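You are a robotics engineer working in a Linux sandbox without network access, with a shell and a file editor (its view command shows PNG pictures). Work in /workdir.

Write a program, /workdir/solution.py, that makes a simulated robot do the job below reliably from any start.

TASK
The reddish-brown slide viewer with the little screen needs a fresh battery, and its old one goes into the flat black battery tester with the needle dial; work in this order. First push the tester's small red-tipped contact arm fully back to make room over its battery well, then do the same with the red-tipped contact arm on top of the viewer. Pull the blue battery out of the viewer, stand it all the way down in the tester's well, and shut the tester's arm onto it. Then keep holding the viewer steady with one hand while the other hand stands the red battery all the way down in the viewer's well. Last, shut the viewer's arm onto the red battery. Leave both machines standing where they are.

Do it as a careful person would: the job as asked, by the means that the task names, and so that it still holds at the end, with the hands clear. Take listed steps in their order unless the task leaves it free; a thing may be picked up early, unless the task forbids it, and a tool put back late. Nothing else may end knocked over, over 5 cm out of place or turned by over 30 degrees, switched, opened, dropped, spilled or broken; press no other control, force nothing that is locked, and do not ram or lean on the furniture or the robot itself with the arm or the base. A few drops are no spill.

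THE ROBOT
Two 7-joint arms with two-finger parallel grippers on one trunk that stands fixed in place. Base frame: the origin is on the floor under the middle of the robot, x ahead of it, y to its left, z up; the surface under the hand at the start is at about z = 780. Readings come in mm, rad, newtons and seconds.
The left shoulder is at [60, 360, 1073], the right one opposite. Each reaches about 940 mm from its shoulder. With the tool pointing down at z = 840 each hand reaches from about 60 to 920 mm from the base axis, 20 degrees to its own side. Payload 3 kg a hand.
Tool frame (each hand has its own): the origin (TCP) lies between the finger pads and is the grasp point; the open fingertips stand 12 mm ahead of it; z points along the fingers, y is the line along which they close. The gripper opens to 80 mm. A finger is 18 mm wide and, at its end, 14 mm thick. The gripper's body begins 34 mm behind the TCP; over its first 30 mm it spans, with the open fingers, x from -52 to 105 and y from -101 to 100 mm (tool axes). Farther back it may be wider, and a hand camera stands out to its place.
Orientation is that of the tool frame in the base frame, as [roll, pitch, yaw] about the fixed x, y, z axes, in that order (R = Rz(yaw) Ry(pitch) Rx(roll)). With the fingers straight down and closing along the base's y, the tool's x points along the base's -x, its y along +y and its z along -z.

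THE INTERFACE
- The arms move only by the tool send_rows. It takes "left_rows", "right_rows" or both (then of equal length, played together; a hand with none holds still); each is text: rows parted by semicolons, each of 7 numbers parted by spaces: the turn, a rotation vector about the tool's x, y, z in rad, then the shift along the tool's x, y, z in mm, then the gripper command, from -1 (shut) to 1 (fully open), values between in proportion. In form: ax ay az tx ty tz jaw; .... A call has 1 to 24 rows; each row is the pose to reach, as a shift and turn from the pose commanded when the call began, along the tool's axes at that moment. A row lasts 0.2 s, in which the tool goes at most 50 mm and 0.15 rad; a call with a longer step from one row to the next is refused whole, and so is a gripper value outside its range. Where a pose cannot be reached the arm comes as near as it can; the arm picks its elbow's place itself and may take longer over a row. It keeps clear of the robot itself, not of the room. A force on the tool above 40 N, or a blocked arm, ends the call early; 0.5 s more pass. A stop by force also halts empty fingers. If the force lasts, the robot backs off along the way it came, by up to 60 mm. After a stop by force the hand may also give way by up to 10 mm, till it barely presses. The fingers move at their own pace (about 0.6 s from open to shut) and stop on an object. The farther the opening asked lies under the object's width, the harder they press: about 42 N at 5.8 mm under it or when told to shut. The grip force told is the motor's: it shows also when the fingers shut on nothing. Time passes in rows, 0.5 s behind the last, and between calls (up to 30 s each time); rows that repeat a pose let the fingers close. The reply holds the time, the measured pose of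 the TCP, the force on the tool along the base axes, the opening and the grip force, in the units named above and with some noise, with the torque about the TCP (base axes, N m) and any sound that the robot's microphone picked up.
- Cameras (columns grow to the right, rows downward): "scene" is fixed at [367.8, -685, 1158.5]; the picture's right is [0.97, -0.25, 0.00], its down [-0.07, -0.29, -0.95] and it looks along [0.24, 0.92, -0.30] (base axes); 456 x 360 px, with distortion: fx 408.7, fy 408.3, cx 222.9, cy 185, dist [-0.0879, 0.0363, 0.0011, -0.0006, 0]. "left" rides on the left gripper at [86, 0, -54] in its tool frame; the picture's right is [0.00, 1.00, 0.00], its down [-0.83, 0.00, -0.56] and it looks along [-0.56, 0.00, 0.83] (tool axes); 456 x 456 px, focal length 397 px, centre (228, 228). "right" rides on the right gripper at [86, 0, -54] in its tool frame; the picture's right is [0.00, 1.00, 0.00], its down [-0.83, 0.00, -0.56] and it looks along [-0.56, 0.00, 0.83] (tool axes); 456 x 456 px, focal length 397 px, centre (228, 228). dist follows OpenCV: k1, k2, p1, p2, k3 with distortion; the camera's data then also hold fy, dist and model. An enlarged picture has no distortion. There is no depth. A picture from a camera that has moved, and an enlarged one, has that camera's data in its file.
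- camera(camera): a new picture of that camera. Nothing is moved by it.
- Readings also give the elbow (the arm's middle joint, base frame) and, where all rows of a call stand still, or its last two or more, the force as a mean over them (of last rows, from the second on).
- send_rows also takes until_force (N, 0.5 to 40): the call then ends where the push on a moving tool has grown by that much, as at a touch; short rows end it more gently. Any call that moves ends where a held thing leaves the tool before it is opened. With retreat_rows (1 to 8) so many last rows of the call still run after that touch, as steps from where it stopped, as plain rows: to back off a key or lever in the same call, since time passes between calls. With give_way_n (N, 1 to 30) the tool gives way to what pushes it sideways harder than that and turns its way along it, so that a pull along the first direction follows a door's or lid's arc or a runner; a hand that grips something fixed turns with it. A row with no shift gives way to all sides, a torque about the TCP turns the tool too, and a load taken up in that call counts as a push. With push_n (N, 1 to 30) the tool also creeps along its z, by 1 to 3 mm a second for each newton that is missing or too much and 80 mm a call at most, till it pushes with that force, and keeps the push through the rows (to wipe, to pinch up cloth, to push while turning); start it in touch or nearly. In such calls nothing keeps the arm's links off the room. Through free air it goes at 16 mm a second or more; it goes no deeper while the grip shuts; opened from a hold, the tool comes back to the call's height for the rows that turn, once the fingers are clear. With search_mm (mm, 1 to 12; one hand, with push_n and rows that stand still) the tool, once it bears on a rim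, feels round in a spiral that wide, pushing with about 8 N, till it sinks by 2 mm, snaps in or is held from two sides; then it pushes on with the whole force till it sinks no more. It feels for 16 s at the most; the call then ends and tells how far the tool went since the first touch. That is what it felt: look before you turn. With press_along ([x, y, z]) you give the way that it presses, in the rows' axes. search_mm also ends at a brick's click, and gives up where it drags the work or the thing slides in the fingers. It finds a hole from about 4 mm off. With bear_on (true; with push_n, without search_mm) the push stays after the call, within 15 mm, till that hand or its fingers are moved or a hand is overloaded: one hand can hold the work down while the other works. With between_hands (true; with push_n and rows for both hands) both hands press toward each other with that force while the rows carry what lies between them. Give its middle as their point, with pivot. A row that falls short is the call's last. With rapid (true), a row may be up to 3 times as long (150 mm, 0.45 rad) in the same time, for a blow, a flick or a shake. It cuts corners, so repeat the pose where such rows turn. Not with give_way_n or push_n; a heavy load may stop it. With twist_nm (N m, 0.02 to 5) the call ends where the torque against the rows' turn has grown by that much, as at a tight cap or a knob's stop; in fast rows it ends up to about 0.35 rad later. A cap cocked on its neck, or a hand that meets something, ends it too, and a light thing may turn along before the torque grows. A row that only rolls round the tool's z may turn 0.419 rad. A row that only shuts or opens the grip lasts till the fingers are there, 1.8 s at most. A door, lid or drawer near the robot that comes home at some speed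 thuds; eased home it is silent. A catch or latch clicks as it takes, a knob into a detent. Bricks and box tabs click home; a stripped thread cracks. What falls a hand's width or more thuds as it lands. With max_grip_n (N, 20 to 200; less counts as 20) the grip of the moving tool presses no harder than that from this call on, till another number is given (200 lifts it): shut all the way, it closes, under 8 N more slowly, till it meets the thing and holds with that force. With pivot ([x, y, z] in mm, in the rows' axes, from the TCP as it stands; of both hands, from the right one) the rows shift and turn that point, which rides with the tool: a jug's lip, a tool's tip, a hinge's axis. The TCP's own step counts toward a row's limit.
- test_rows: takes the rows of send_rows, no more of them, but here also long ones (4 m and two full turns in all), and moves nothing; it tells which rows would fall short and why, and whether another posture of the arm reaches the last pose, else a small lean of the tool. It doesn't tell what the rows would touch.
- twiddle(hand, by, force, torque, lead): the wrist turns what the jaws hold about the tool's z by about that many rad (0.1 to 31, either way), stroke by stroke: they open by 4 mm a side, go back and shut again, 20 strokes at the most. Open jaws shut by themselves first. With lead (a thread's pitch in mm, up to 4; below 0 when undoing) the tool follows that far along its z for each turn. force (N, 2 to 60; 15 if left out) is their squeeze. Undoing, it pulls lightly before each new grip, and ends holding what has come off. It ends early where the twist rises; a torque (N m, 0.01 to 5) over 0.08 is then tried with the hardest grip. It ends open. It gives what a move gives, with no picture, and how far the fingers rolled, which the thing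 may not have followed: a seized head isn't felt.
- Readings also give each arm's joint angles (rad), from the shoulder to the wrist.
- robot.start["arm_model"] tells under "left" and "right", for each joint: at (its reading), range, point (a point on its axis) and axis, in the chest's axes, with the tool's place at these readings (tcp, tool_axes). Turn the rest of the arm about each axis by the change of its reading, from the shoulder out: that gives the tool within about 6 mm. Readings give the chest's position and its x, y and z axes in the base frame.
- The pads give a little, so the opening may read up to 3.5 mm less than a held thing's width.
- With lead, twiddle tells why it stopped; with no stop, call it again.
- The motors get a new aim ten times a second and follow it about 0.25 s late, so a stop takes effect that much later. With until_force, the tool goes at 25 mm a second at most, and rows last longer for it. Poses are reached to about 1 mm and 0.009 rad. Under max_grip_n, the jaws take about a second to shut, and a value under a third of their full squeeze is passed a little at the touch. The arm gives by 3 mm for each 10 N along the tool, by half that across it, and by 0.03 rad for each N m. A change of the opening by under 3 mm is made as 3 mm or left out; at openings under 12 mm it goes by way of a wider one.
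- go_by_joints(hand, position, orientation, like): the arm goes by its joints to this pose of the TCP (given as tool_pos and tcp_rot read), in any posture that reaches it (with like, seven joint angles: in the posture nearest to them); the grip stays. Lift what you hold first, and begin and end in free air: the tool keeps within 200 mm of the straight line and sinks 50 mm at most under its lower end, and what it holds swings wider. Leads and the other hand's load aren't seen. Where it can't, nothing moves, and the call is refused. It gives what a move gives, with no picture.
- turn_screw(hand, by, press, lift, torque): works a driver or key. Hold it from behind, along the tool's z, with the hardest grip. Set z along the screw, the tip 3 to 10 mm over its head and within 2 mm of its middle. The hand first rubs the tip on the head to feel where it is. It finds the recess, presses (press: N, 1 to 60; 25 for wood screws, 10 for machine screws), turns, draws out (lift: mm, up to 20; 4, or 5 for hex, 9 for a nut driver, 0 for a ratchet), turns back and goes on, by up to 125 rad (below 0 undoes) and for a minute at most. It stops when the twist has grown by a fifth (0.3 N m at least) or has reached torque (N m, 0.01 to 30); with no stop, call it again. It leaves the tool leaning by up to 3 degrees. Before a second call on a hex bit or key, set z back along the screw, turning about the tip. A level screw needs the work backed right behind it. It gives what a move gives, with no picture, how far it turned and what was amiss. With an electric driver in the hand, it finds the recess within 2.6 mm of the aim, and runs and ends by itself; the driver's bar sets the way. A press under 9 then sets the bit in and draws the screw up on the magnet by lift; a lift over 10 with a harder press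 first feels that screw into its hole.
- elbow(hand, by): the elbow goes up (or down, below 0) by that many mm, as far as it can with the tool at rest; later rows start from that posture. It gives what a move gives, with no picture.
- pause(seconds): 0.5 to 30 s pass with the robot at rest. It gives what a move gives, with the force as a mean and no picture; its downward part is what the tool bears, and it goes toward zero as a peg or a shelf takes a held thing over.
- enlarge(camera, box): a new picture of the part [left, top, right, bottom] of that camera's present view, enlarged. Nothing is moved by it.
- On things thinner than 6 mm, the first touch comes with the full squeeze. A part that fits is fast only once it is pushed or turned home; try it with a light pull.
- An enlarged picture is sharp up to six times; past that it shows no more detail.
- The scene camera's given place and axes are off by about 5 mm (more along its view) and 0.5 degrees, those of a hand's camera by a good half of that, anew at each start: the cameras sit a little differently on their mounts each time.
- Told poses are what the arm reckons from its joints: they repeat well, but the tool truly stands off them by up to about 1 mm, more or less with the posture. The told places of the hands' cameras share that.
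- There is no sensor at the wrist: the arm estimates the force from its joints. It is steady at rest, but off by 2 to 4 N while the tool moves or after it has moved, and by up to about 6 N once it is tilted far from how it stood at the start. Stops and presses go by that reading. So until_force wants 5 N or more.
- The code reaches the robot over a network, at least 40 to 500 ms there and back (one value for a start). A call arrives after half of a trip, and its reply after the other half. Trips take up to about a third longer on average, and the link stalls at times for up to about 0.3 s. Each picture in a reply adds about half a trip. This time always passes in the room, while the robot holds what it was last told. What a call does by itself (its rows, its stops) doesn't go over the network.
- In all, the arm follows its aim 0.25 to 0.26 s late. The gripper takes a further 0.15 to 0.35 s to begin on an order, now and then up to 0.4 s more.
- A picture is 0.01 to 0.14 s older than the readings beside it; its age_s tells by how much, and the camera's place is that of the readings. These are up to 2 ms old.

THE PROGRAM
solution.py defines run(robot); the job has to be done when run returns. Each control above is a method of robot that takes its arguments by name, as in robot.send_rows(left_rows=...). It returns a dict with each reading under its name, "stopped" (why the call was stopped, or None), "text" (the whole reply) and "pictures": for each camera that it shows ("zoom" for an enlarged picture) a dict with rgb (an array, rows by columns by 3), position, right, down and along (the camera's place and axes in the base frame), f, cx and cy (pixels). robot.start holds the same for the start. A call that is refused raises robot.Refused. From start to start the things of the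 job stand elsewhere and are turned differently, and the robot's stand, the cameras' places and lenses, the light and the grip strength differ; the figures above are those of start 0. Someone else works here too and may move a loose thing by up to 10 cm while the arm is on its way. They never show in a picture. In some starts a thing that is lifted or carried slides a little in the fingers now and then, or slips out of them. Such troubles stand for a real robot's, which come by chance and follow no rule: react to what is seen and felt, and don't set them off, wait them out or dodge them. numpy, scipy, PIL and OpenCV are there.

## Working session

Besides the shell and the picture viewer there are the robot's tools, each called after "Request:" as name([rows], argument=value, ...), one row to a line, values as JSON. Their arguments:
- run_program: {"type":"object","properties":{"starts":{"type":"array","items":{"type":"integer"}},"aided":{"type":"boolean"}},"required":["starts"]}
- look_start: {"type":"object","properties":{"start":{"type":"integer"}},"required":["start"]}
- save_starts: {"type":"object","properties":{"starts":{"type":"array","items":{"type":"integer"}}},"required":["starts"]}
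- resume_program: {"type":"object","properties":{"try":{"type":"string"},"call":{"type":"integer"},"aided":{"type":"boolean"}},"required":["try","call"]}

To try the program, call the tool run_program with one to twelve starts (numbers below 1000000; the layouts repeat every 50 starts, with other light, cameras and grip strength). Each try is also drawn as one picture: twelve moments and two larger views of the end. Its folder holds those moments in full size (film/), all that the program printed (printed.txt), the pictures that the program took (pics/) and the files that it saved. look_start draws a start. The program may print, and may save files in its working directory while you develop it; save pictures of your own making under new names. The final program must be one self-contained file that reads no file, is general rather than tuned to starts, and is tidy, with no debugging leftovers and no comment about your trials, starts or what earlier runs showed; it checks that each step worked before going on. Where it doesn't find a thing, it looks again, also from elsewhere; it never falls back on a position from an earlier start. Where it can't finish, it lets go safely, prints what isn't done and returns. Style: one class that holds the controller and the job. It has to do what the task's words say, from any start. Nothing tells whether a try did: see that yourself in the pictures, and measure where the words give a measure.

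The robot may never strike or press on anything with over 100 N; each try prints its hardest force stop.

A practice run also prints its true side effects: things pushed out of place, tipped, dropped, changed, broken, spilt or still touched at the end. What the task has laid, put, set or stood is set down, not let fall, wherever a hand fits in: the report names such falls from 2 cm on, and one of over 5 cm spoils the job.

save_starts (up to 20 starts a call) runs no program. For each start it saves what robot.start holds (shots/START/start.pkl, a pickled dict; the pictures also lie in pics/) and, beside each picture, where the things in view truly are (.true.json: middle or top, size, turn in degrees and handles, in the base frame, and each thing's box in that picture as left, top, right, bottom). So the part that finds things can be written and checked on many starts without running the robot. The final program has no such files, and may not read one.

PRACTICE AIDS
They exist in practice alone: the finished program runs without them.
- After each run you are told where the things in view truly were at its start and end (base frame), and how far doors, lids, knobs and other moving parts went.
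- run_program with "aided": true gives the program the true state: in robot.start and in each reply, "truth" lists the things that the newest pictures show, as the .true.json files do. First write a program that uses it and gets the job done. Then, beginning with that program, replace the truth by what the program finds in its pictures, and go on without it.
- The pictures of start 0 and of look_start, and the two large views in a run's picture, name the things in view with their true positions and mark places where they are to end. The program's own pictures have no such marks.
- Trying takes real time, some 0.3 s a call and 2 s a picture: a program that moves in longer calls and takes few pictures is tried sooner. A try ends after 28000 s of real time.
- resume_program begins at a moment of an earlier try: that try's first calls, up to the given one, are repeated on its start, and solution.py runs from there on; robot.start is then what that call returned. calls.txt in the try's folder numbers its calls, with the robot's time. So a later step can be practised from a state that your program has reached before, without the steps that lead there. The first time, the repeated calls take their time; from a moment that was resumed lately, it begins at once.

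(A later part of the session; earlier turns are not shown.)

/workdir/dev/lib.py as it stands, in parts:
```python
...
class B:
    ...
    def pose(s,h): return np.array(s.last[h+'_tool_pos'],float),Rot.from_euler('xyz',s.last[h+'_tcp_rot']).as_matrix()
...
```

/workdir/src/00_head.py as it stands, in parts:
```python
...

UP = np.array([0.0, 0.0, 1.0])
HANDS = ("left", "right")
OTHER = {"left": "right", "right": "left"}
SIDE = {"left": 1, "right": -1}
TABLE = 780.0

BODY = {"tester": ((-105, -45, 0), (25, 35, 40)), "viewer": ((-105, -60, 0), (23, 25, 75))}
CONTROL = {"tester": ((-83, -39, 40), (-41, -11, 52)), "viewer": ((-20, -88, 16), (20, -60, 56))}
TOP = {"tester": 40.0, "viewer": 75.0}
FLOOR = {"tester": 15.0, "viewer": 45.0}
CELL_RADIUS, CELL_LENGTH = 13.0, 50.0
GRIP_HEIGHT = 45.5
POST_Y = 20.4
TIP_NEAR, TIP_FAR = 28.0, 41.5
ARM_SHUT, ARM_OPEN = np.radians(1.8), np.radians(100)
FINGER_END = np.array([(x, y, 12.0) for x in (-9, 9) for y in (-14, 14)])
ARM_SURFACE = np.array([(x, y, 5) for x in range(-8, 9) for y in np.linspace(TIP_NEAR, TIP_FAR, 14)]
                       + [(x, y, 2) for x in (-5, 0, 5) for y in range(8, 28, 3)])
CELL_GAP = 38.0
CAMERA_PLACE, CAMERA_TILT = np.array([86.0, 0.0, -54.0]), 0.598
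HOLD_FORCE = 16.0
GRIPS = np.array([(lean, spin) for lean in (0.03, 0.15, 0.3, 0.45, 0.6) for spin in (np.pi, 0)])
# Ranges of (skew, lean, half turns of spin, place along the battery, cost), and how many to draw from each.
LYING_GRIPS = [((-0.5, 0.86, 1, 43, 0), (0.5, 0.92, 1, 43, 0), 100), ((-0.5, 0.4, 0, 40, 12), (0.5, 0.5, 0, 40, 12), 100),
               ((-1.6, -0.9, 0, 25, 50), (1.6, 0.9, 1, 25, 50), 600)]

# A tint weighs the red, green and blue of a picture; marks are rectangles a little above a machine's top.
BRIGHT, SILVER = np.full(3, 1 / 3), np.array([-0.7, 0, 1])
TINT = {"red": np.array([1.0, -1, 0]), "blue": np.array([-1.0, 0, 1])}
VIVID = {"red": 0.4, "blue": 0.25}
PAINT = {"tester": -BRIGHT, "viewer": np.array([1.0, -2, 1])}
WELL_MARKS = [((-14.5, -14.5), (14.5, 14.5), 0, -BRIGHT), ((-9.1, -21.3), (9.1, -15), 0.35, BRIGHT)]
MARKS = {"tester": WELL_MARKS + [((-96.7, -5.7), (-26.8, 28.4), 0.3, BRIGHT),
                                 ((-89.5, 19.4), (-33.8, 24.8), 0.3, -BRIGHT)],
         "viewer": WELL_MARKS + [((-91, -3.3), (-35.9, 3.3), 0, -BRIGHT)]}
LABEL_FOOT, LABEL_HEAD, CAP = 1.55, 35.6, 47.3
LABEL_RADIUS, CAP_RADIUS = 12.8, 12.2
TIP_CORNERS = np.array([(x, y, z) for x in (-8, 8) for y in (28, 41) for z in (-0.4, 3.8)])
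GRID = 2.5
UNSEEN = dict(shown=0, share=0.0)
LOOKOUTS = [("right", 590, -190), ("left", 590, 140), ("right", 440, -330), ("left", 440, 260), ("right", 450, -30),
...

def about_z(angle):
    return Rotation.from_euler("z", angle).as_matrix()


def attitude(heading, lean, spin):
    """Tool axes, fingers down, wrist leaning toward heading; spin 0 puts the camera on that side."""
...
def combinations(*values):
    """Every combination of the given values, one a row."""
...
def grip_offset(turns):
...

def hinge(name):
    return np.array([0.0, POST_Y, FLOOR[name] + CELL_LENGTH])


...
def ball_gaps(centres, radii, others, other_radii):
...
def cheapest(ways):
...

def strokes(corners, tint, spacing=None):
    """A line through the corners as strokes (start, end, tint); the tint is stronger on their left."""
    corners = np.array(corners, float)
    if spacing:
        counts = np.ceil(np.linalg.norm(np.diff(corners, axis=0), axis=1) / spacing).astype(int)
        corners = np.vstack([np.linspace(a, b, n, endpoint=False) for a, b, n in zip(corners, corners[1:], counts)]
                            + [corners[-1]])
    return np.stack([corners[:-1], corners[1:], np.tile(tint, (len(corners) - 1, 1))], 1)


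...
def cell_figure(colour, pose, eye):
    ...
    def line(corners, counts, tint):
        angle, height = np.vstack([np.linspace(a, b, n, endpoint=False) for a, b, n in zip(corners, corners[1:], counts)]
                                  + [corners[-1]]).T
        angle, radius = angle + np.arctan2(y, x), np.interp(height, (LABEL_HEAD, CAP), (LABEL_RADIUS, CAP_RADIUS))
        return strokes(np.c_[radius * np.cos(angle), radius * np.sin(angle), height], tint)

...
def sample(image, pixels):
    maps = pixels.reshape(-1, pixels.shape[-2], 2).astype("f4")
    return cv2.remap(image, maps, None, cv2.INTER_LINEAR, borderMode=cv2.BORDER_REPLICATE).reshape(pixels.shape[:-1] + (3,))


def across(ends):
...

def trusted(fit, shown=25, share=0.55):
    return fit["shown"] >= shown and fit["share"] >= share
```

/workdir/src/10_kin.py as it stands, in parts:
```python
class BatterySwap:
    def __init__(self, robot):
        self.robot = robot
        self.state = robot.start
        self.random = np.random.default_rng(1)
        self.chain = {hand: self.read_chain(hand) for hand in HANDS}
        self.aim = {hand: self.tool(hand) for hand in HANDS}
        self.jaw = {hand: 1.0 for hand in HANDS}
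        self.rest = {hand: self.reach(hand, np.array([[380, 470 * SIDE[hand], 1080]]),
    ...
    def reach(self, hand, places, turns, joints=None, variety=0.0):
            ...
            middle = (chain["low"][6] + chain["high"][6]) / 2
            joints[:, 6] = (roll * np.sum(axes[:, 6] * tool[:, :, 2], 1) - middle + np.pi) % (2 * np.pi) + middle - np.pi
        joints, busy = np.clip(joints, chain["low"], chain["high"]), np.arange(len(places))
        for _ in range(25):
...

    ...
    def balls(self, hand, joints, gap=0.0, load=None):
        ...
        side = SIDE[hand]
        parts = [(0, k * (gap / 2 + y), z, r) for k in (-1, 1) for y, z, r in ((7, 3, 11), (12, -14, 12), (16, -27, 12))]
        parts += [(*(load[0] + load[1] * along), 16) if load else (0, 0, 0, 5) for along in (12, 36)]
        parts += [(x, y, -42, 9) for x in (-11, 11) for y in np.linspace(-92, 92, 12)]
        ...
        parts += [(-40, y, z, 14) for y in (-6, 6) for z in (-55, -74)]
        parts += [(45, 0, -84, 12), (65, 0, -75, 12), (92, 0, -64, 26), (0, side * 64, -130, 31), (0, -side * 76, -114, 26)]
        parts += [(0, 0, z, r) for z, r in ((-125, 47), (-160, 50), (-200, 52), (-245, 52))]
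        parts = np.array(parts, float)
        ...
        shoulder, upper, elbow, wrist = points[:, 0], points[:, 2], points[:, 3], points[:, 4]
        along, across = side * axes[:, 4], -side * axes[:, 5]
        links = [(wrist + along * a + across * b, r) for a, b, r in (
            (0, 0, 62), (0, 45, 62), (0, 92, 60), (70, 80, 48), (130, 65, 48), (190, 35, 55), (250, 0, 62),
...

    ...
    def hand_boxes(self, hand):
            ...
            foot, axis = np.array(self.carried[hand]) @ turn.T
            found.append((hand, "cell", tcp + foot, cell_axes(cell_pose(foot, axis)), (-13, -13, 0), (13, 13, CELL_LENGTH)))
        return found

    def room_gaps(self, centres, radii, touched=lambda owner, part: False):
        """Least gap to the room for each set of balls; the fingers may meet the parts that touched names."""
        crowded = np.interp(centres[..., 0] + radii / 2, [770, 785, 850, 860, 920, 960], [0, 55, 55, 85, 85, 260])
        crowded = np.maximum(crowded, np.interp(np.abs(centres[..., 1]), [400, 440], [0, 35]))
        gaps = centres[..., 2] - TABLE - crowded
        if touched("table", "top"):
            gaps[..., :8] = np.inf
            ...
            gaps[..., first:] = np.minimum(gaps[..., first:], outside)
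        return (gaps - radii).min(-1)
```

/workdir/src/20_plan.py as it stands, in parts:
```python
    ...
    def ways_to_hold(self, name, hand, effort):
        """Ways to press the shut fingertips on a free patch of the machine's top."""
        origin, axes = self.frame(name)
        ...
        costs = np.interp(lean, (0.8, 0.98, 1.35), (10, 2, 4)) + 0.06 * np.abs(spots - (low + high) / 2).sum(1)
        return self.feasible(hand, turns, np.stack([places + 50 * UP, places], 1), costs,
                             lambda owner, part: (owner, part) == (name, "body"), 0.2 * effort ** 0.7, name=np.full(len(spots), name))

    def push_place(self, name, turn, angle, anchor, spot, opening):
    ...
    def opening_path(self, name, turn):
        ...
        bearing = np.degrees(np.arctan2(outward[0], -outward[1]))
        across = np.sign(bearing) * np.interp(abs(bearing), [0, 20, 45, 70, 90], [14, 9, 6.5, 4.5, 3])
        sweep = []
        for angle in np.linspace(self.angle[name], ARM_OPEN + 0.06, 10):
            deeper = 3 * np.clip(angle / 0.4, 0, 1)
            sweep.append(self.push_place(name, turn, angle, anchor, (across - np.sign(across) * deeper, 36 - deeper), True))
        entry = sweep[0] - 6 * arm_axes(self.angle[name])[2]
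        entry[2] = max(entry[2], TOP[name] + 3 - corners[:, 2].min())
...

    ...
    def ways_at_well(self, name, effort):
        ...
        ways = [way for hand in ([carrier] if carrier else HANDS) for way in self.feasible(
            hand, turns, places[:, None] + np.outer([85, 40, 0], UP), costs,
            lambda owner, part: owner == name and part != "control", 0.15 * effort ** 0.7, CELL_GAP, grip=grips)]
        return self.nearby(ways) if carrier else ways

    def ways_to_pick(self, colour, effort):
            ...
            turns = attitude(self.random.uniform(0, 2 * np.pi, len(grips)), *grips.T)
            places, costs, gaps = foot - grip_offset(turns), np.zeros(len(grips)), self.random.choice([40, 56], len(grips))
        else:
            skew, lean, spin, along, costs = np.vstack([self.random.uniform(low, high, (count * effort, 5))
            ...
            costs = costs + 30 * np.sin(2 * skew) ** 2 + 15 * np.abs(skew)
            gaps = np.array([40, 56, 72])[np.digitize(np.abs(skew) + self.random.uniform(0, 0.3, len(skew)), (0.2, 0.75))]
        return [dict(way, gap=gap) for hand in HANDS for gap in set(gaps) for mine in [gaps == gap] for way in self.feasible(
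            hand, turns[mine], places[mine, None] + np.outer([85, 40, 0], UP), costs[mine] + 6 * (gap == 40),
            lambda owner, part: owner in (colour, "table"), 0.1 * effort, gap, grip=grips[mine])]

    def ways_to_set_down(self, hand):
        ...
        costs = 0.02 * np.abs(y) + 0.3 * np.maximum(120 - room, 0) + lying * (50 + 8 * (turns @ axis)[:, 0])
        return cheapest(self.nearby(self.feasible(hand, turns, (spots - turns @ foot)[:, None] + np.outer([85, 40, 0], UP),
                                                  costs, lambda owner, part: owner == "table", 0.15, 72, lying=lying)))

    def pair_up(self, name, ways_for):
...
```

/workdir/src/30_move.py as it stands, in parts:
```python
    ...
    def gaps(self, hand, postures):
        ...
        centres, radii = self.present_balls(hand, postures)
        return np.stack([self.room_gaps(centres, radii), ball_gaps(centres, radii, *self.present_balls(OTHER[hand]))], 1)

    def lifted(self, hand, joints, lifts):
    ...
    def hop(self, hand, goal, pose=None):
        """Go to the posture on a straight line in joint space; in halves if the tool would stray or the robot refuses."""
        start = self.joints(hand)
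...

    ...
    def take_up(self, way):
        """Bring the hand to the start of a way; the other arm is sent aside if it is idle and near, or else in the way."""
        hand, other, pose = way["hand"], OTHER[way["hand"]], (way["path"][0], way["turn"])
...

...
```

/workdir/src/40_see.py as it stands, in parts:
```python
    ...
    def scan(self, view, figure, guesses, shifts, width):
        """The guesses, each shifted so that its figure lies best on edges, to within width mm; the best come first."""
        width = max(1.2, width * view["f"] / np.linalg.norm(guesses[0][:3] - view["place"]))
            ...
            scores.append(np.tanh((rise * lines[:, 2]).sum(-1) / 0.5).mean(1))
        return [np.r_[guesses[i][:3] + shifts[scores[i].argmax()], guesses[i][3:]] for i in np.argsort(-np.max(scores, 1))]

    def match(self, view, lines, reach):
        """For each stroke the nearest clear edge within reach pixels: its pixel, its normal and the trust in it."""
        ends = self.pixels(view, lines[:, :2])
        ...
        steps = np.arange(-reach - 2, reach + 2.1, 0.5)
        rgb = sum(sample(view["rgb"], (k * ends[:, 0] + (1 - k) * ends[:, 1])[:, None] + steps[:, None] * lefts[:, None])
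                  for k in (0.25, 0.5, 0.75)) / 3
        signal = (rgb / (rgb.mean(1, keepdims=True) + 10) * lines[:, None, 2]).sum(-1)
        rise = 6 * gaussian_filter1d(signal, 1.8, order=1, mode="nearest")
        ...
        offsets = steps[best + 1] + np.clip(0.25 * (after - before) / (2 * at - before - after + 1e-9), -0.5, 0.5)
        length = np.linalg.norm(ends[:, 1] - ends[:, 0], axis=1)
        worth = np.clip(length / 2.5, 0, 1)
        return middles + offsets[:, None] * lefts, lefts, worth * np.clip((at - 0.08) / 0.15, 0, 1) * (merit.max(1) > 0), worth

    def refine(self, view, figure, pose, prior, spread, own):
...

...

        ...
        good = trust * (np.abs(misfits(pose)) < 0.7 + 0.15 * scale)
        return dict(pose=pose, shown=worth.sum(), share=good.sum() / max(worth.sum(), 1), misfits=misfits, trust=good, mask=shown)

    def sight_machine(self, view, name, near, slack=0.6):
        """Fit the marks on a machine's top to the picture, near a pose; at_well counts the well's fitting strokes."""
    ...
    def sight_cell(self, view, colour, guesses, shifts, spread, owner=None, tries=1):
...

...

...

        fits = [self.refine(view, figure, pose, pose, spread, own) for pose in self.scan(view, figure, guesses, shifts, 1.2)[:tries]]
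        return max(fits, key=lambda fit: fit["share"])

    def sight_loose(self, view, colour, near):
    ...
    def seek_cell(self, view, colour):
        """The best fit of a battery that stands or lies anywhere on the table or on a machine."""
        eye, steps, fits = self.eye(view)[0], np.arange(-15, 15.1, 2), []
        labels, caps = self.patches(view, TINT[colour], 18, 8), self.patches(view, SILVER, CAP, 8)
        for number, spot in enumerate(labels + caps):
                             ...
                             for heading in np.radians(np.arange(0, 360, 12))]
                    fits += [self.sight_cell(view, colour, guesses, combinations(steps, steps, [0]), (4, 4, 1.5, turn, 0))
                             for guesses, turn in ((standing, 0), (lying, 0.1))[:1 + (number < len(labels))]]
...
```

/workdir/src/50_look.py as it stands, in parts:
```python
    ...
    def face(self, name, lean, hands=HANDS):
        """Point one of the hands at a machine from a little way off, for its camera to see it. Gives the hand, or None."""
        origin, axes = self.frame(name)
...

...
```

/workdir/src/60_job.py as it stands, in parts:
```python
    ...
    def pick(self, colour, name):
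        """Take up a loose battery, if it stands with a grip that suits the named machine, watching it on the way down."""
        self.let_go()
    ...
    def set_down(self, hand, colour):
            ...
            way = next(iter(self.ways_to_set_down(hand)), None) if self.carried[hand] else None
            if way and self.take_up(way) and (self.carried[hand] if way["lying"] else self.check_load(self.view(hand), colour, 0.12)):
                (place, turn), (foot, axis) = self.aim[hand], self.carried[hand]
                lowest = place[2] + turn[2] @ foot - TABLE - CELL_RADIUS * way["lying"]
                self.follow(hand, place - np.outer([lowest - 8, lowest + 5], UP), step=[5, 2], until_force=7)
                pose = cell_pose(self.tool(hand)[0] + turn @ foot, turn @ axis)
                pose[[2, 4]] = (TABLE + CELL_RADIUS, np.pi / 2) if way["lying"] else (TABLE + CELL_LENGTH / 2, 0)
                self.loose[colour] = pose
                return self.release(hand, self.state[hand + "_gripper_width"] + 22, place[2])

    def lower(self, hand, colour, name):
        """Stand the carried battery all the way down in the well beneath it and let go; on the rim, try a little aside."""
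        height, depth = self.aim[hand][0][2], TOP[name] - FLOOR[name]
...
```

```bash
cd /workdir && cp -r src src_v4 && python3 - <<'EOF'
def sub(f,a,b):
    f='src/'+f;s=open(f).read();assert s.count(a)==1,(f,a,s.count(a));open(f,'w').write(s.replace(a,b))
f='00_head.py'
s=open('src/'+f).read()
a=s.index('UP = np.array');b=s.index('def about_z')
head='''UP = np.array([0.0, 0.0, 1.0])
HANDS = ("left", "right")
OTHER = {"left": "right", "right": "left"}
SIDE = {"left": 1, "right": -1}
TABLE = 780.0

# The machines in their own frames: boxes round body and control, heights of the top and of the well's floor.
BODY = {"tester": ((-105, -45, 0), (25, 35, 40)), "viewer": ((-105, -60, 0), (23, 25, 75))}
CONTROL = {"tester": ((-83, -39, 40), (-41, -11, 52)), "viewer": ((-20, -88, 16), (20, -60, 56))}
TOP = {"tester": 40.0, "viewer": 75.0}
FLOOR = {"tester": 15.0, "viewer": 45.0}

# The contact arms; places on them are given in the axes of arm_axes, from the hinge.
POST_Y = 20.4
ARM_SHUT, ARM_OPEN = np.radians(1.8), np.radians(100)
TIP_NEAR, TIP_FAR = 28.0, 41.5
TIP_CORNERS = np.array([(x, y, z) for x in (-8, 8) for y in (28, 41) for z in (-0.4, 3.8)])
ARM_SURFACE = np.array([(x, y, 5) for x in range(-8, 9) for y in np.linspace(TIP_NEAR, TIP_FAR, 14)]
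                       + [(x, y, 2) for x in (-5, 0, 5) for y in range(8, 28, 3)])

# The batteries; heights count from the foot.
CELL_RADIUS, CELL_LENGTH = 13.0, 50.0
LABEL_FOOT, LABEL_HEAD, CAP = 1.55, 35.6, 47.3
LABEL_RADIUS, CAP_RADIUS = 12.8, 12.2

# The hands, and how they take a battery: grips are (lean, spin) as in attitude.
FINGER_END = np.array([(x, y, 12.0) for x in (-9, 9) for y in (-14, 14)])
CAMERA_PLACE, CAMERA_TILT = np.array([86.0, 0.0, -54.0]), 0.598
HOLD_FORCE = 16.0
CELL_GAP = 38.0
GRIP_HEIGHT = 45.5
GRIPS = np.array([(lean, spin) for lean in (0.03, 0.15, 0.3, 0.45, 0.6) for spin in (np.pi, 0)])
# For a lying battery: ranges of (skew, lean, half turns of spin, height on it, cost), and how many to draw from each.
LYING_GRIPS = [((-0.5, 0.86, 1, 43, 0), (0.5, 0.92, 1, 43, 0), 100),
               ((-0.5, 0.4, 0, 40, 12), (0.5, 0.5, 0, 40, 12), 100),
               ((-1.6, -0.9, 0, 25, 50), (1.6, 0.9, 1, 25, 50), 600)]
NUDGES = [(0, 0, 0), (0, 1.3, 0), (0, -1.3, 0), (1.3, 0, 0), (-1.3, 0, 0), (0, 2.6, 0), (0, -2.6, 0)]

# A tint weighs the red, green and blue of a picture; marks are rectangles a little above a machine's top.
BRIGHT, SILVER = np.full(3, 1 / 3), np.array([-0.7, 0, 1])
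TINT = {"red": np.array([1.0, -1, 0]), "blue": np.array([-1.0, 0, 1])}
VIVID = {"red": 0.4, "blue": 0.25}
PAINT = {"tester": -BRIGHT, "viewer": np.array([1.0, -2, 1])}
WELL_MARKS = [((-14.5, -14.5), (14.5, 14.5), 0, -BRIGHT), ((-9.1, -21.3), (9.1, -15), 0.35, BRIGHT)]
MARKS = {"tester": WELL_MARKS + [((-96.7, -5.7), (-26.8, 28.4), 0.3, BRIGHT),
                                 ((-89.5, 19.4), (-33.8, 24.8), 0.3, -BRIGHT)],
         "viewer": WELL_MARKS + [((-91, -3.3), (-35.9, 3.3), 0, -BRIGHT)]}
GRID = 2.5
UNSEEN = dict(shown=0, share=0.0)
# Places (camera, x, y) from above which the whole table is searched.
LOOKOUTS = [("right", 590, -190), ("left", 590, 140), ("right", 440, -330), ("left", 440, 260), ("right", 450, -30),
            ("right", 700, -300), ("left", 700, 30), ("right", 540, -500), ("left", 600, 400)]


'''
open('src/'+f,'w').write(s[:a]+head+s[b:])
sub(f,'''def strokes(corners, tint, spacing=None):
    """A line through the corners as strokes (start, end, tint); the tint is stronger on their left."""
    corners = np.array(corners, float)
    if spacing:
        counts = np.ceil(np.linalg.norm(np.diff(corners, axis=0), axis=1) / spacing).astype(int)
        corners = np.vstack([np.linspace(a, b, n, endpoint=False) for a, b, n in zip(corners, corners[1:], counts)]
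                            + [corners[-1]])
''','''def divided(corners, counts):
    """Points that divide each side of a line through the corners into so many parts."""
    sides = [np.linspace(a, b, count, endpoint=False) for a, b, count in zip(corners, corners[1:], counts)]
    return np.vstack(sides + [corners[-1]])


def strokes(corners, tint, spacing=None):
    """A line through the corners as strokes (start, end, tint); the tint is stronger on their left."""
    if spacing:
        corners = divided(corners, np.ceil(np.linalg.norm(np.diff(corners, axis=0), axis=1) / spacing).astype(int))
''')
sub(f,'''        angle, height = np.vstack([np.linspace(a, b, n, endpoint=False) for a, b, n in zip(corners, corners[1:], counts)]
                                  + [corners[-1]]).T
''','''        angle, height = divided(corners, counts).T
''')
sub(f,'''    maps = pixels.reshape(-1, pixels.shape[-2], 2).astype("f4")
    return cv2.remap(image, maps, None, cv2.INTER_LINEAR, borderMode=cv2.BORDER_REPLICATE).reshape(pixels.shape[:-1] + (3,))
''','''    maps = pixels.reshape(-1, pixels.shape[-2], 2).astype("f4")
    colours = cv2.remap(image, maps, None, cv2.INTER_LINEAR, borderMode=cv2.BORDER_REPLICATE)
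    return colours.reshape(pixels.shape[:-1] + (3,))
''')
sub(f,'''def trusted(fit, shown=25, share=0.55):
    return fit["shown"] >= shown and fit["share"] >= share
''','''def trusted(fit, shown, share=0.55):
    return fit["shown"] >= shown and fit["share"] >= share


''')
f='10_kin.py'
sub(f,'''class BatterySwap:
    def __init__''','''class BatterySwap:
    """The controller of both arms and the job that they do.

    A way is a plan for one hand: fixed tool axes (turn), TCP places (path), the posture at its start, the balls
    that the arm fills along it, and a cost. A carried battery is kept as its foot and axis in the tool frame.
    """

    def __init__''')
sub(f,'''            joints[:, 6] = (roll * np.sum(axes[:, 6] * tool[:, :, 2], 1) - middle + np.pi) % (2 * np.pi) + middle - np.pi
''','''            roll *= np.sum(axes[:, 6] * tool[:, :, 2], 1)
            joints[:, 6] = (roll - middle + np.pi) % (2 * np.pi) + middle - np.pi
''')
sub(f,'''        parts = [(0, k * (gap / 2 + y), z, r) for k in (-1, 1) for y, z, r in ((7, 3, 11), (12, -14, 12), (16, -27, 12))]
''','''        finger = ((7, 3, 11), (12, -14, 12), (16, -27, 12))
        parts = [(0, k * (gap / 2 + y), z, r) for k in (-1, 1) for y, z, r in finger]
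''')
sub(f,'''        parts += [(45, 0, -84, 12), (65, 0, -75, 12), (92, 0, -64, 26), (0, side * 64, -130, 31), (0, -side * 76, -114, 26)]
''','''        parts += [(45, 0, -84, 12), (65, 0, -75, 12), (92, 0, -64, 26)]
        parts += [(0, side * 64, -130, 31), (0, -side * 76, -114, 26)]
''')
sub(f,'along, across = side * axes[:, 4], -side * axes[:, 5]','along, aside = side * axes[:, 4], -side * axes[:, 5]')
sub(f,'wrist + along * a + across * b','wrist + along * a + aside * b')
sub(f,'''            found.append((hand, "cell", tcp + foot, cell_axes(cell_pose(foot, axis)), (-13, -13, 0), (13, 13, CELL_LENGTH)))
''','''            axes = cell_axes(cell_pose(foot, axis))
            found.append((hand, "cell", tcp + foot, axes, (-13, -13, 0), (13, 13, CELL_LENGTH)))
''')
sub(f,'''        """Least gap to the room for each set of balls; the fingers may meet the parts that touched names."""
''','''        """Least gap to the room for each set of balls; the fingers may meet the parts that touched names.

        The back and the ends of the table count as higher, for the other things that stand there.
        """
''')
sub(f,'''        return (gaps - radii).min(-1)
''','''        return (gaps - radii).min(-1)

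''')
f='20_plan.py'
sub(f,'''        return self.feasible(hand, turns, np.stack([places + 50 * UP, places], 1), costs,
                             lambda owner, part: (owner, part) == (name, "body"), 0.2 * effort ** 0.7, name=np.full(len(spots), name))
''','''        ways = self.feasible(hand, turns, np.stack([places + 50 * UP, places], 1), costs,
                             lambda owner, part: (owner, part) == (name, "body"), 0.2 * effort ** 0.7)
        return [dict(way, name=name) for way in ways]
''')
sub(f,'"""Ways to press the shut fingertips on a free patch of the machine\'s top."""','"""Ways to press the shut fingertips on a free patch of the machine\'s top; a well tilted hand is steadiest."""')
sub(f,'''        across = np.sign(bearing) * np.interp(abs(bearing), [0, 20, 45, 70, 90], [14, 9, 6.5, 4.5, 3])
        sweep = []
        for angle in np.linspace(self.angle[name], ARM_OPEN + 0.06, 10):
            deeper = 3 * np.clip(angle / 0.4, 0, 1)
            sweep.append(self.push_place(name, turn, angle, anchor, (across - np.sign(across) * deeper, 36 - deeper), True))
''','''        offset = np.interp(abs(bearing), [0, 20, 45, 70, 90], [14, 9, 6.5, 4.5, 3])
        sweep = []
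        for angle in np.linspace(self.angle[name], ARM_OPEN + 0.06, 10):
            deeper = 3 * np.clip(angle / 0.4, 0, 1)
            spot = (np.sign(bearing) * (offset - deeper), 36 - deeper)
            sweep.append(self.push_place(name, turn, angle, anchor, spot, True))
''')
sub(f,'''            places, costs, gaps = foot - grip_offset(turns), np.zeros(len(grips)), self.random.choice([40, 56], len(grips))
''','''            places, costs = foot - grip_offset(turns), np.zeros(len(grips))
            gaps = self.random.choice([40, 56], len(grips))
''')
sub(f,'''            gaps = np.array([40, 56, 72])[np.digitize(np.abs(skew) + self.random.uniform(0, 0.3, len(skew)), (0.2, 0.75))]
        return [dict(way, gap=gap) for hand in HANDS for gap in set(gaps) for mine in [gaps == gap] for way in self.feasible(
            hand, turns[mine], places[mine, None] + np.outer([85, 40, 0], UP), costs[mine] + 6 * (gap == 40),
            lambda owner, part: owner in (colour, "table"), 0.1 * effort, gap, grip=grips[mine])]
''','''            askew = np.abs(skew) + self.random.uniform(0, 0.3, len(skew))
            gaps = np.array([40, 56, 72])[np.digitize(askew, (0.2, 0.75))]
        ways = []
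        for gap in np.unique(gaps):
            mine = gaps == gap
            ways += [dict(way, gap=gap) for hand in HANDS for way in self.feasible(
                hand, turns[mine], from_above(places[mine]), costs[mine] + 6 * (gap == 40),
                lambda owner, part: owner in (colour, "table"), 0.1 * effort, gap, grip=grips[mine])]
        return ways
''')
sub(f,'hand, turns, places[:, None] + np.outer([85, 40, 0], UP), costs,\n            lambda owner, part: owner == name and part != "control", 0.15 * effort ** 0.7, CELL_GAP, grip=grips)]',
 'hand, turns, from_above(places), costs, lambda owner, part: owner == name and part != "control",\n            0.15 * effort ** 0.7, CELL_GAP, grip=grips)]')
sub(f,'''        return cheapest(self.nearby(self.feasible(hand, turns, (spots - turns @ foot)[:, None] + np.outer([85, 40, 0], UP),
                                                  costs, lambda owner, part: owner == "table", 0.15, 72, lying=lying)))
''','''        return cheapest(self.nearby(self.feasible(hand, turns, from_above(spots - turns @ foot), costs,
                                                  lambda owner, part: owner == "table", 0.15, 72, lying=lying)))
''')
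sub('00_head.py','''def hinge(name):''','''def from_above(places):
    """For each place a path that comes straight down on it."""
    return places[:, None] + np.outer([85, 40, 0], UP)


def hinge(name):''')
f='30_move.py'
sub(f,'''        return np.stack([self.room_gaps(centres, radii), ball_gaps(centres, radii, *self.present_balls(OTHER[hand]))], 1)
''','''        return np.c_[self.room_gaps(centres, radii), ball_gaps(centres, radii, *self.present_balls(OTHER[hand]))]
''')
sub(f,'"""Go to the posture on a straight line in joint space; in halves if the tool would stray or the robot refuses."""','"""Go to the posture straight in joint space; by halves if the tool would stray or the robot refuses."""')
sub(f,'"""Bring the hand to the start of a way; the other arm is sent aside if it is idle and near, or else in the way."""','"""Bring the hand to the start of a way; an idle other arm that is near or in the way is sent aside."""')
f='40_see.py'
sub(f,'"""The guesses, each shifted so that its figure lies best on edges, to within width mm; the best come first."""','"""The guesses, best first, each shifted so that its figure lies on edges to within width mm."""')
sub(f,'''        return [np.r_[guesses[i][:3] + shifts[scores[i].argmax()], guesses[i][3:]] for i in np.argsort(-np.max(scores, 1))]
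''','''        order = np.argsort(-np.max(scores, 1))
        return [np.r_[guesses[i][:3] + shifts[scores[i].argmax()], guesses[i][3:]] for i in order]
''')
sub(f,'''        rgb = sum(sample(view["rgb"], (k * ends[:, 0] + (1 - k) * ends[:, 1])[:, None] + steps[:, None] * lefts[:, None])
                  for k in (0.25, 0.5, 0.75)) / 3
''','''        rgb = sum(sample(view["rgb"], (k * ends[:, :1] + (1 - k) * ends[:, 1:]) + steps[:, None] * lefts[:, None])
                  for k in (0.25, 0.5, 0.75)) / 3
''')
sub(f,'''        length = np.linalg.norm(ends[:, 1] - ends[:, 0], axis=1)
        worth = np.clip(length / 2.5, 0, 1)
        return middles + offsets[:, None] * lefts, lefts, worth * np.clip((at - 0.08) / 0.15, 0, 1) * (merit.max(1) > 0), worth
''','''        worth = np.clip(np.linalg.norm(ends[:, 1] - ends[:, 0], axis=1) / 2.5, 0, 1)
        trust = worth * np.clip((at - 0.08) / 0.15, 0, 1) * (merit.max(1) > 0)
        return middles + offsets[:, None] * lefts, lefts, trust, worth
''')
sub(f,'"""For each stroke the nearest clear edge within reach pixels: its pixel, its normal and the trust in it."""','"""For each stroke the nearest clear edge within reach pixels: its pixel, normal, trust and greatest trust."""')
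sub(f,'''        return dict(pose=pose, shown=worth.sum(), share=good.sum() / max(worth.sum(), 1), misfits=misfits, trust=good, mask=shown)
''','''        return dict(pose=pose, shown=worth.sum(), share=good.sum() / max(worth.sum(), 1),
                    misfits=misfits, trust=good, mask=shown)
''')
sub(f,'''        fits = [self.refine(view, figure, pose, pose, spread, own) for pose in self.scan(view, figure, guesses, shifts, 1.2)[:tries]]
        return max(fits, key=lambda fit: fit["share"])
''','''        poses = self.scan(view, figure, guesses, shifts, 1.2)[:tries]
        return max((self.refine(view, figure, pose, pose, spread, own) for pose in poses), key=lambda fit: fit["share"])
''')
sub(f,'''        eye, steps, fits = self.eye(view)[0], np.arange(-15, 15.1, 2), []
''','''        eye, fits = self.eye(view)[0], []
        shifts = combinations(range(-15, 16, 2), range(-15, 16, 2), [0])
''')
sub(f,'self.sight_cell(view, colour, guesses, combinations(steps, steps, [0]), (4, 4, 1.5, turn, 0))','self.sight_cell(view, colour, guesses, shifts, (4, 4, 1.5, turn, 0))')
sub('50_look.py','"""Point one of the hands at a machine from a little way off, for its camera to see it. Gives the hand, or None."""','"""Point a hand and its camera at a machine from a little way off. Gives the hand, or None."""')
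f='60_job.py'
sub(f,'"""Take up a loose battery, if it stands with a grip that suits the named machine, watching it on the way down."""','"""Take up a loose battery, with a grip that suits the named machine, watching it on the way down."""')
sub(f,'''            if way and self.take_up(way) and (self.carried[hand] if way["lying"] else self.check_load(self.view(hand), colour, 0.12)):
                (place, turn), (foot, axis) = self.aim[hand], self.carried[hand]
''','''            if not (way and self.take_up(way) and self.carried[hand]):
                continue
            if way["lying"] or self.check_load(self.view(hand), colour, 0.12):
                (place, turn), (foot, axis) = self.aim[hand], self.carried[hand]
''')
sub(f,'"""Stand the carried battery all the way down in the well beneath it and let go; on the rim, try a little aside."""','"""Stand the carried battery all the way down in the well beneath it and let go; on the rim, try aside."""')
sub(f,'''                pose[[2, 4]] = (TABLE + CELL_RADIUS, np.pi / 2) if way["lying"] else (TABLE + CELL_LENGTH / 2, 0)
''','''                pose[[2, 4]] = (TABLE + CELL_RADIUS, np.pi / 2) if way["lying"] else (TABLE + CELL_LENGTH / 2, 0)
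''')
EOF
./mk.sh; awk 'length>120{print FILENAME":"FNR": "length}' src/*.py; grep -n "trusted(" solution.py | cut -c1-120; export OMP_NUM_THREADS=1; cd dev; (python3 t_mach.py /tmp/m0.pkl 022 & python3 t_cells.py x 014 022 > /tmp/new2.txt; wait); python3 t_mach_show.py /tmp/m0.pkl | head -4; diff /tmp/new.txt /tmp/new2.txt; cd ..; python3 dev/mock.py 0.15 3 4 13 14 30 31 & python3 dev/mock.py 0.15 15 16 17 21 32 33; wait
```

```text
201:def trusted(fit, shown, share=0.55):
998:                if trusted(fit, 40, 0.75):
1012:            if trusted(fit, 30, 0.62):
1028:                if sum(trusted(fit, 40) for fit in fits) == 3:
1042:        if not trusted(fit, 20):
1054:                if trusted(fit, 10, 0.45) and fit["telling"] > 2.5:
1068:        if trusted(fit, 35, 0.45):
1074:        return trusted(self.sight_in_well(view, colour, name), 12, 0.45)
1173:            if not trusted(fit, 20, 0.4):
calibrate tester  74/ 74 shown [134. 145.] share [0.9  0.96 0.99] err [2.8 5.9 8.8] yaw [0.2 0.6] 22_start65/07_left_calibrate
check_arm tester  35/ 35 shown [ 87. 114.] share [0.9  0.92 0.97] err [1.2 2.2 3.1] yaw [0.4 0.9] 2_start64/27_right_check_arm
check_arm viewer  35/ 35 shown [44. 63.] share [0.82 0.88 0.94] err [1.2 1.9 2.9] yaw [0.4 0.9] 2_start75/19_right_check_arm
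hold      tester  24/ 24 shown [44. 72.] share [0.83 0.88 0.93] err [1.3 1.9 2.2] yaw [0.2 0.4] uns/022_start54/22_left_hold
15 OK 116 6s []
3 OK 97 6s []
16 OK 94 6s ['slide']
4 OK 128 7s ['slide', 'lying', 'lying', 'lying']
13 OK 97 7s []
17 OK 149 11s ['lying', 'slide', 'slide']
14 OK 94 6s []
21 OK 96 7s ['slide']
30 OK 116 7s ['slide', 'slide', 'lying', 'lying']
31 OK 96 6s ['slide', 'slide']
32 OK 144 12s ['slide', 'lying', 'lying', 'lying']
33 OK 110 6s []
```

```bash
cd /workdir && ls && cat mk.sh && wc -l src/*.py && cat dev/aid.py && cat dev/summ.py
```

```text
__pycache__
dev
lay.py
mk.sh
mont.py
pics
runs
shots
solution.py
src
src_v1
src_v2
src_v3
src_v4
start0
#!/bin/bash
cd /workdir; cat src/*.py "$@" > solution.py; python3 -m py_compile solution.py
  204 src/00_head.py
  158 src/10_kin.py
  175 src/20_plan.py
  178 src/30_move.py
  245 src/40_see.py
  121 src/50_look.py
  215 src/60_job.py
    4 src/90_run.py
 1300 total


import pickle, time, sys, traceback
T0=time.time();LOG=open('log.txt','w');DEPTH=[0];N=[0];TRUTH=[[]];B_=BatterySwap
def fmt(v):
        if 'rgb' in v: return '#%d'%v['n']
        if 'share' in v: return 'fit(%.0f %.2f %s%s)'%(v['shown'],v['share'],fmt(v.get('pose',0)),' tell %.1f'%v['telling'] if 'telling' in v else '')
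        if 'cost' in v: return 'way(%s c%.0f lean%.2f%s)'%(v['hand'],v['cost'],np.arccos(-v['turn'][2,2]),' g%s'%fmt(v['grip']) if 'grip' in v else '')
        return '{'+', '.join('%s:%s'%(k,fmt(x)) for k,x in v.items())+'}'
    if isinstance(v,np.ndarray): return '['+' '.join(('%.1f' if abs(x)>7 else '%.3f')%x for x in v.ravel()[:9])+']'
    if isinstance(v,(tuple,list)): return '('+', '.join(map(fmt,v[:4]))+')'
    if callable(v): return '_'
    if isinstance(v,(float,np.floating)): return '%.2f'%v
    return str(v)
def log(self,*a): print('%5.0f %4d %3d'%(self.state['time_s'],time.time()-T0,CALLS[0]),' '*DEPTH[0],*a,file=LOG,flush=True)
CALLS=[0]
def wrap_(name,enter=False,extra=None):
    f=getattr(B_,name)
    def g(self,*a,**k):
        if enter: log(self,'>',name,*map(fmt,a))
        DEPTH[0]+=1
        try: r=f(self,*a,**k)
        finally: DEPTH[0]-=1
        if not enter or r is not None or extra: log(self,'<' if enter else '=',name,*map(fmt,a),'->',fmt(r),extra(self,r,*a) if extra else '')
        return r
    setattr(B_,name,g)
def t_machine(self,r,view,name,*a):
    w=[t for t in view['truth'] if t['name'].startswith(name) and t['name'].endswith(' well')]
    if not w or 'pose' not in r: return ''
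    e=r['pose'][:2]-w[0]['top'][:2];return 'ERR %.1f %.1f %.1f yaw %.1f'%(*e,r['pose'][2]-780,(np.degrees(r['pose'][3])-w[0]['yaw']+180)%360-180)
def t_arm(self,r,view,name):
    return ' '.join('deg %.1f TRUE %.1f'%(np.degrees(r['pose'][3]),t['now']) for t in view['truth'] if t['name']==name+' contact arm')
def t_cell(self,r,view,*a):
    B=[t for t in view['truth'] if t['name']=='battery']
    if not B or 'pose' not in r: return ''
    t=min(B,key=lambda t:np.linalg.norm(t['centre']-r['pose'][:3]));return 'ERR %.1f %.1f %.1f tilt %.1f TRUE %d'%(*(r['pose'][:3]-t['centre']),np.degrees(r['pose'][4]),t['tilt'])
for n in 'swing pull pick set_down lower insert find_machines find_cell calibrate hold stand_clear'.split(): wrap_(n,True)
for n in 'pair_up face overlook'.split(): wrap_(n)
wrap_('fit_mount',extra=lambda self,r,hand,name,f:fmt(self.mount[hand])+fmt(self.machine[name]))
wrap_('grasp',extra=lambda self,r,hand,*a:'w %.1f'%self.state[hand+'_gripper_width'])
wrap_('release',extra=lambda self,r,hand,*a:'')
wrap_('seek_machine',extra=t_machine);wrap_('sight_arm',extra=t_arm)
for n in 'sight_loose sight_load sight_in_well seek_cell'.split(): wrap_(n,extra=t_cell)
_sm=B_.sight_machine
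def _sm2(self,view,name,*a):
    r=_sm(self,view,name,*a)
    if sys._getframe(1).f_code.co_name!='seek_machine': log(self,'= sight_machine',fmt(view),name,fmt(r),t_machine(self,r,view,name))
    return r
B_.sight_machine=_sm2
_settle=B_.settle_aim
def _s2(self,hand,reply,place,turn):
    had=self.carrier();ok=_settle(self,hand,reply,place,turn);CALLS[0]+=1
    if reply['stopped']: log(self,'STOP',sys._getframe(2).f_code.co_name,reply['stopped'][:110],'short',fmt(place-self.tool(hand)[0]),'F',reply[hand+'_wrist_force'])
    elif not ok: log(self,'SHORT',sys._getframe(2).f_code.co_name,fmt(place-self.tool(hand)[0]),'F',reply[hand+'_wrist_force'])
    if had and not self.carrier(): log(self,'LOST',had)
    return ok
B_.settle_aim=_s2
_view=B_.view
def _v2(self,hand):
    cam=self.robot.camera;got=[]
    class P:
        def camera(s,**k): got.append(cam(**k));return got[0]
    real,self.robot=self.robot,P()
    try: v=_view(self,hand)
    finally: self.robot=real
    T=got[0].get('truth') or [];T=T['things'] if isinstance(T,dict) else T
    N[0]+=1;CALLS[0]+=1;tag=sys._getframe(1).f_code.co_name;v.update(n=N[0],truth=T)
    pickle.dump(dict(pic=got[0]['pictures'][hand],truth=T,state={k:x for k,x in self.state.items() if k not in('pictures','truth','text')},hand=hand,tag=tag,
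        me={k:getattr(self,k) for k in 'mount machine angle loaded loose carried'.split()}),open('%02d_%s_%s.pkl'%(N[0],hand,tag),'wb'))
    return v
B_.view=_v2
_hop=B_.hop
def _h2(self,hand,goal,pose=None):
    real=self.robot
    if type(real).__name__=='P': return _hop(self,hand,goal,pose)
    class P:
        proxy=1;Refused=real.Refused
        def go_by_joints(s,**k):
            try: return real.go_by_joints(**k)
            except real.Refused as e:
                log(self,'REFUSED',hand,str(e)[:300],'from',fmt(self.joints(hand)),'to',fmt(np.array(k['like'])),'gaps',fmt(self.gaps(hand,np.linspace(self.joints(hand),k['like'],30)).min(0)));raise
    self.robot=P()
    try: return _hop(self,hand,goal,pose)
    finally: self.robot=real
B_.hop=_h2
_route=B_.route
def _r2(self,hand,goal):
    r=_route(self,hand,goal)
    if r is None: log(self,'NOROUTE',hand,fmt(self.gaps(hand,np.array([self.joints(hand),goal]))))
    return r
B_.route=_r2
import sys,glob,re,numpy as np,collections
S=collections.defaultdict(list)
for run in sorted(glob.glob(f'/workdir/runs/{sys.argv[1]}*')):
    L=open(run+'/log.txt').read().split('\n');c=collections.Counter();odd=[]
    for i,l in enumerate(L):
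        w=l.split()
        if len(w)<5: continue
        if w[3]=='>': c[w[4]]+=1
        if w[4] in('overlook','face'): c[w[4]]+=1
        m=re.search(r'fit\((\d+) ([\d.]+)',l)
        if m and w[4] in('sight_machine','sight_arm','sight_load','sight_loose','sight_in_well'):
            sh,q=int(m[1]),float(m[2]);k=w[4]+' '+(w[6] if w[4] in('sight_machine','sight_arm','sight_load') else '')
            e=re.search(r'ERR (\S+) (\S+) (\S+)',l);a=re.search(r'tell ([\d.]+)\) deg (\S+) TRUE (\S+)',l)
            if a and float(a[1])>2.5: S[k+(' open' if float(a[3])>50 else ' shut')].append((sh,q,float(a[2])-float(a[3]),0,run))
            elif w[4]!='sight_arm' and sh>=12 and (c['swing'] or w[4]!='sight_machine'): S[k].append((sh,q,np.hypot(float(e[1]),float(e[2])) if e else np.nan,float(e[3]) if e else np.nan,run))
            t=re.search(r'tilt (\S+)',l)
            if w[4]=='sight_load' and t and abs(float(t[1]))>2 or q<{'sight_machine':.55,'sight_in_well':.3}.get(w[4],.45) and sh>=12: odd.append(l)
        elif 'STOP' in l and 'as much as' not in l or 'LOST' in l or w[-1]=='False' and w[3]!='>' or 'SHORT' in l and w[4] not in('rise','swing') or '(None, None)' in l: odd.append(l)
        elif 'STOP' in l and w[4] not in('hold','swing') and not(w[4]=='lower' and -6.5<float(re.search(r'short \[\S+ \S+ (\S+)\]',l)[1])<0): odd.append(l)
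    norm=dict(find_machines=1,find_cell=1,calibrate=2,swing=4,pull=1,pick=1,insert=2,lower=2,stand_clear=1)
    print(run.split('/')[-1],L[-2].split()[:3],{k:v for k,v in c.items() if norm.get(k)!=v},open(run+'/printed.txt').read()[:200].strip())
    for l in odd[:int(sys.argv[2]) if len(sys.argv)>2 else 8]: print('    ',re.sub(r' +',' ',l).replace('the force on the tool changed by as much as was asked; the commanded pose now','asked')[:170])
for k in sorted(S):
    a=np.array([r[:4] for r in S[k]]);q=lambda c:'%.2f/%.2f/%.2f'%tuple(np.nanpercentile(a[:,c],[0,50,100]))
    print(f'{k:24s}{len(a):3d} shown {q(0)} share {q(1)} | {q(2)} | {q(3)}',S[k][a[:,1].argmin()][4].split('_')[-1])
```

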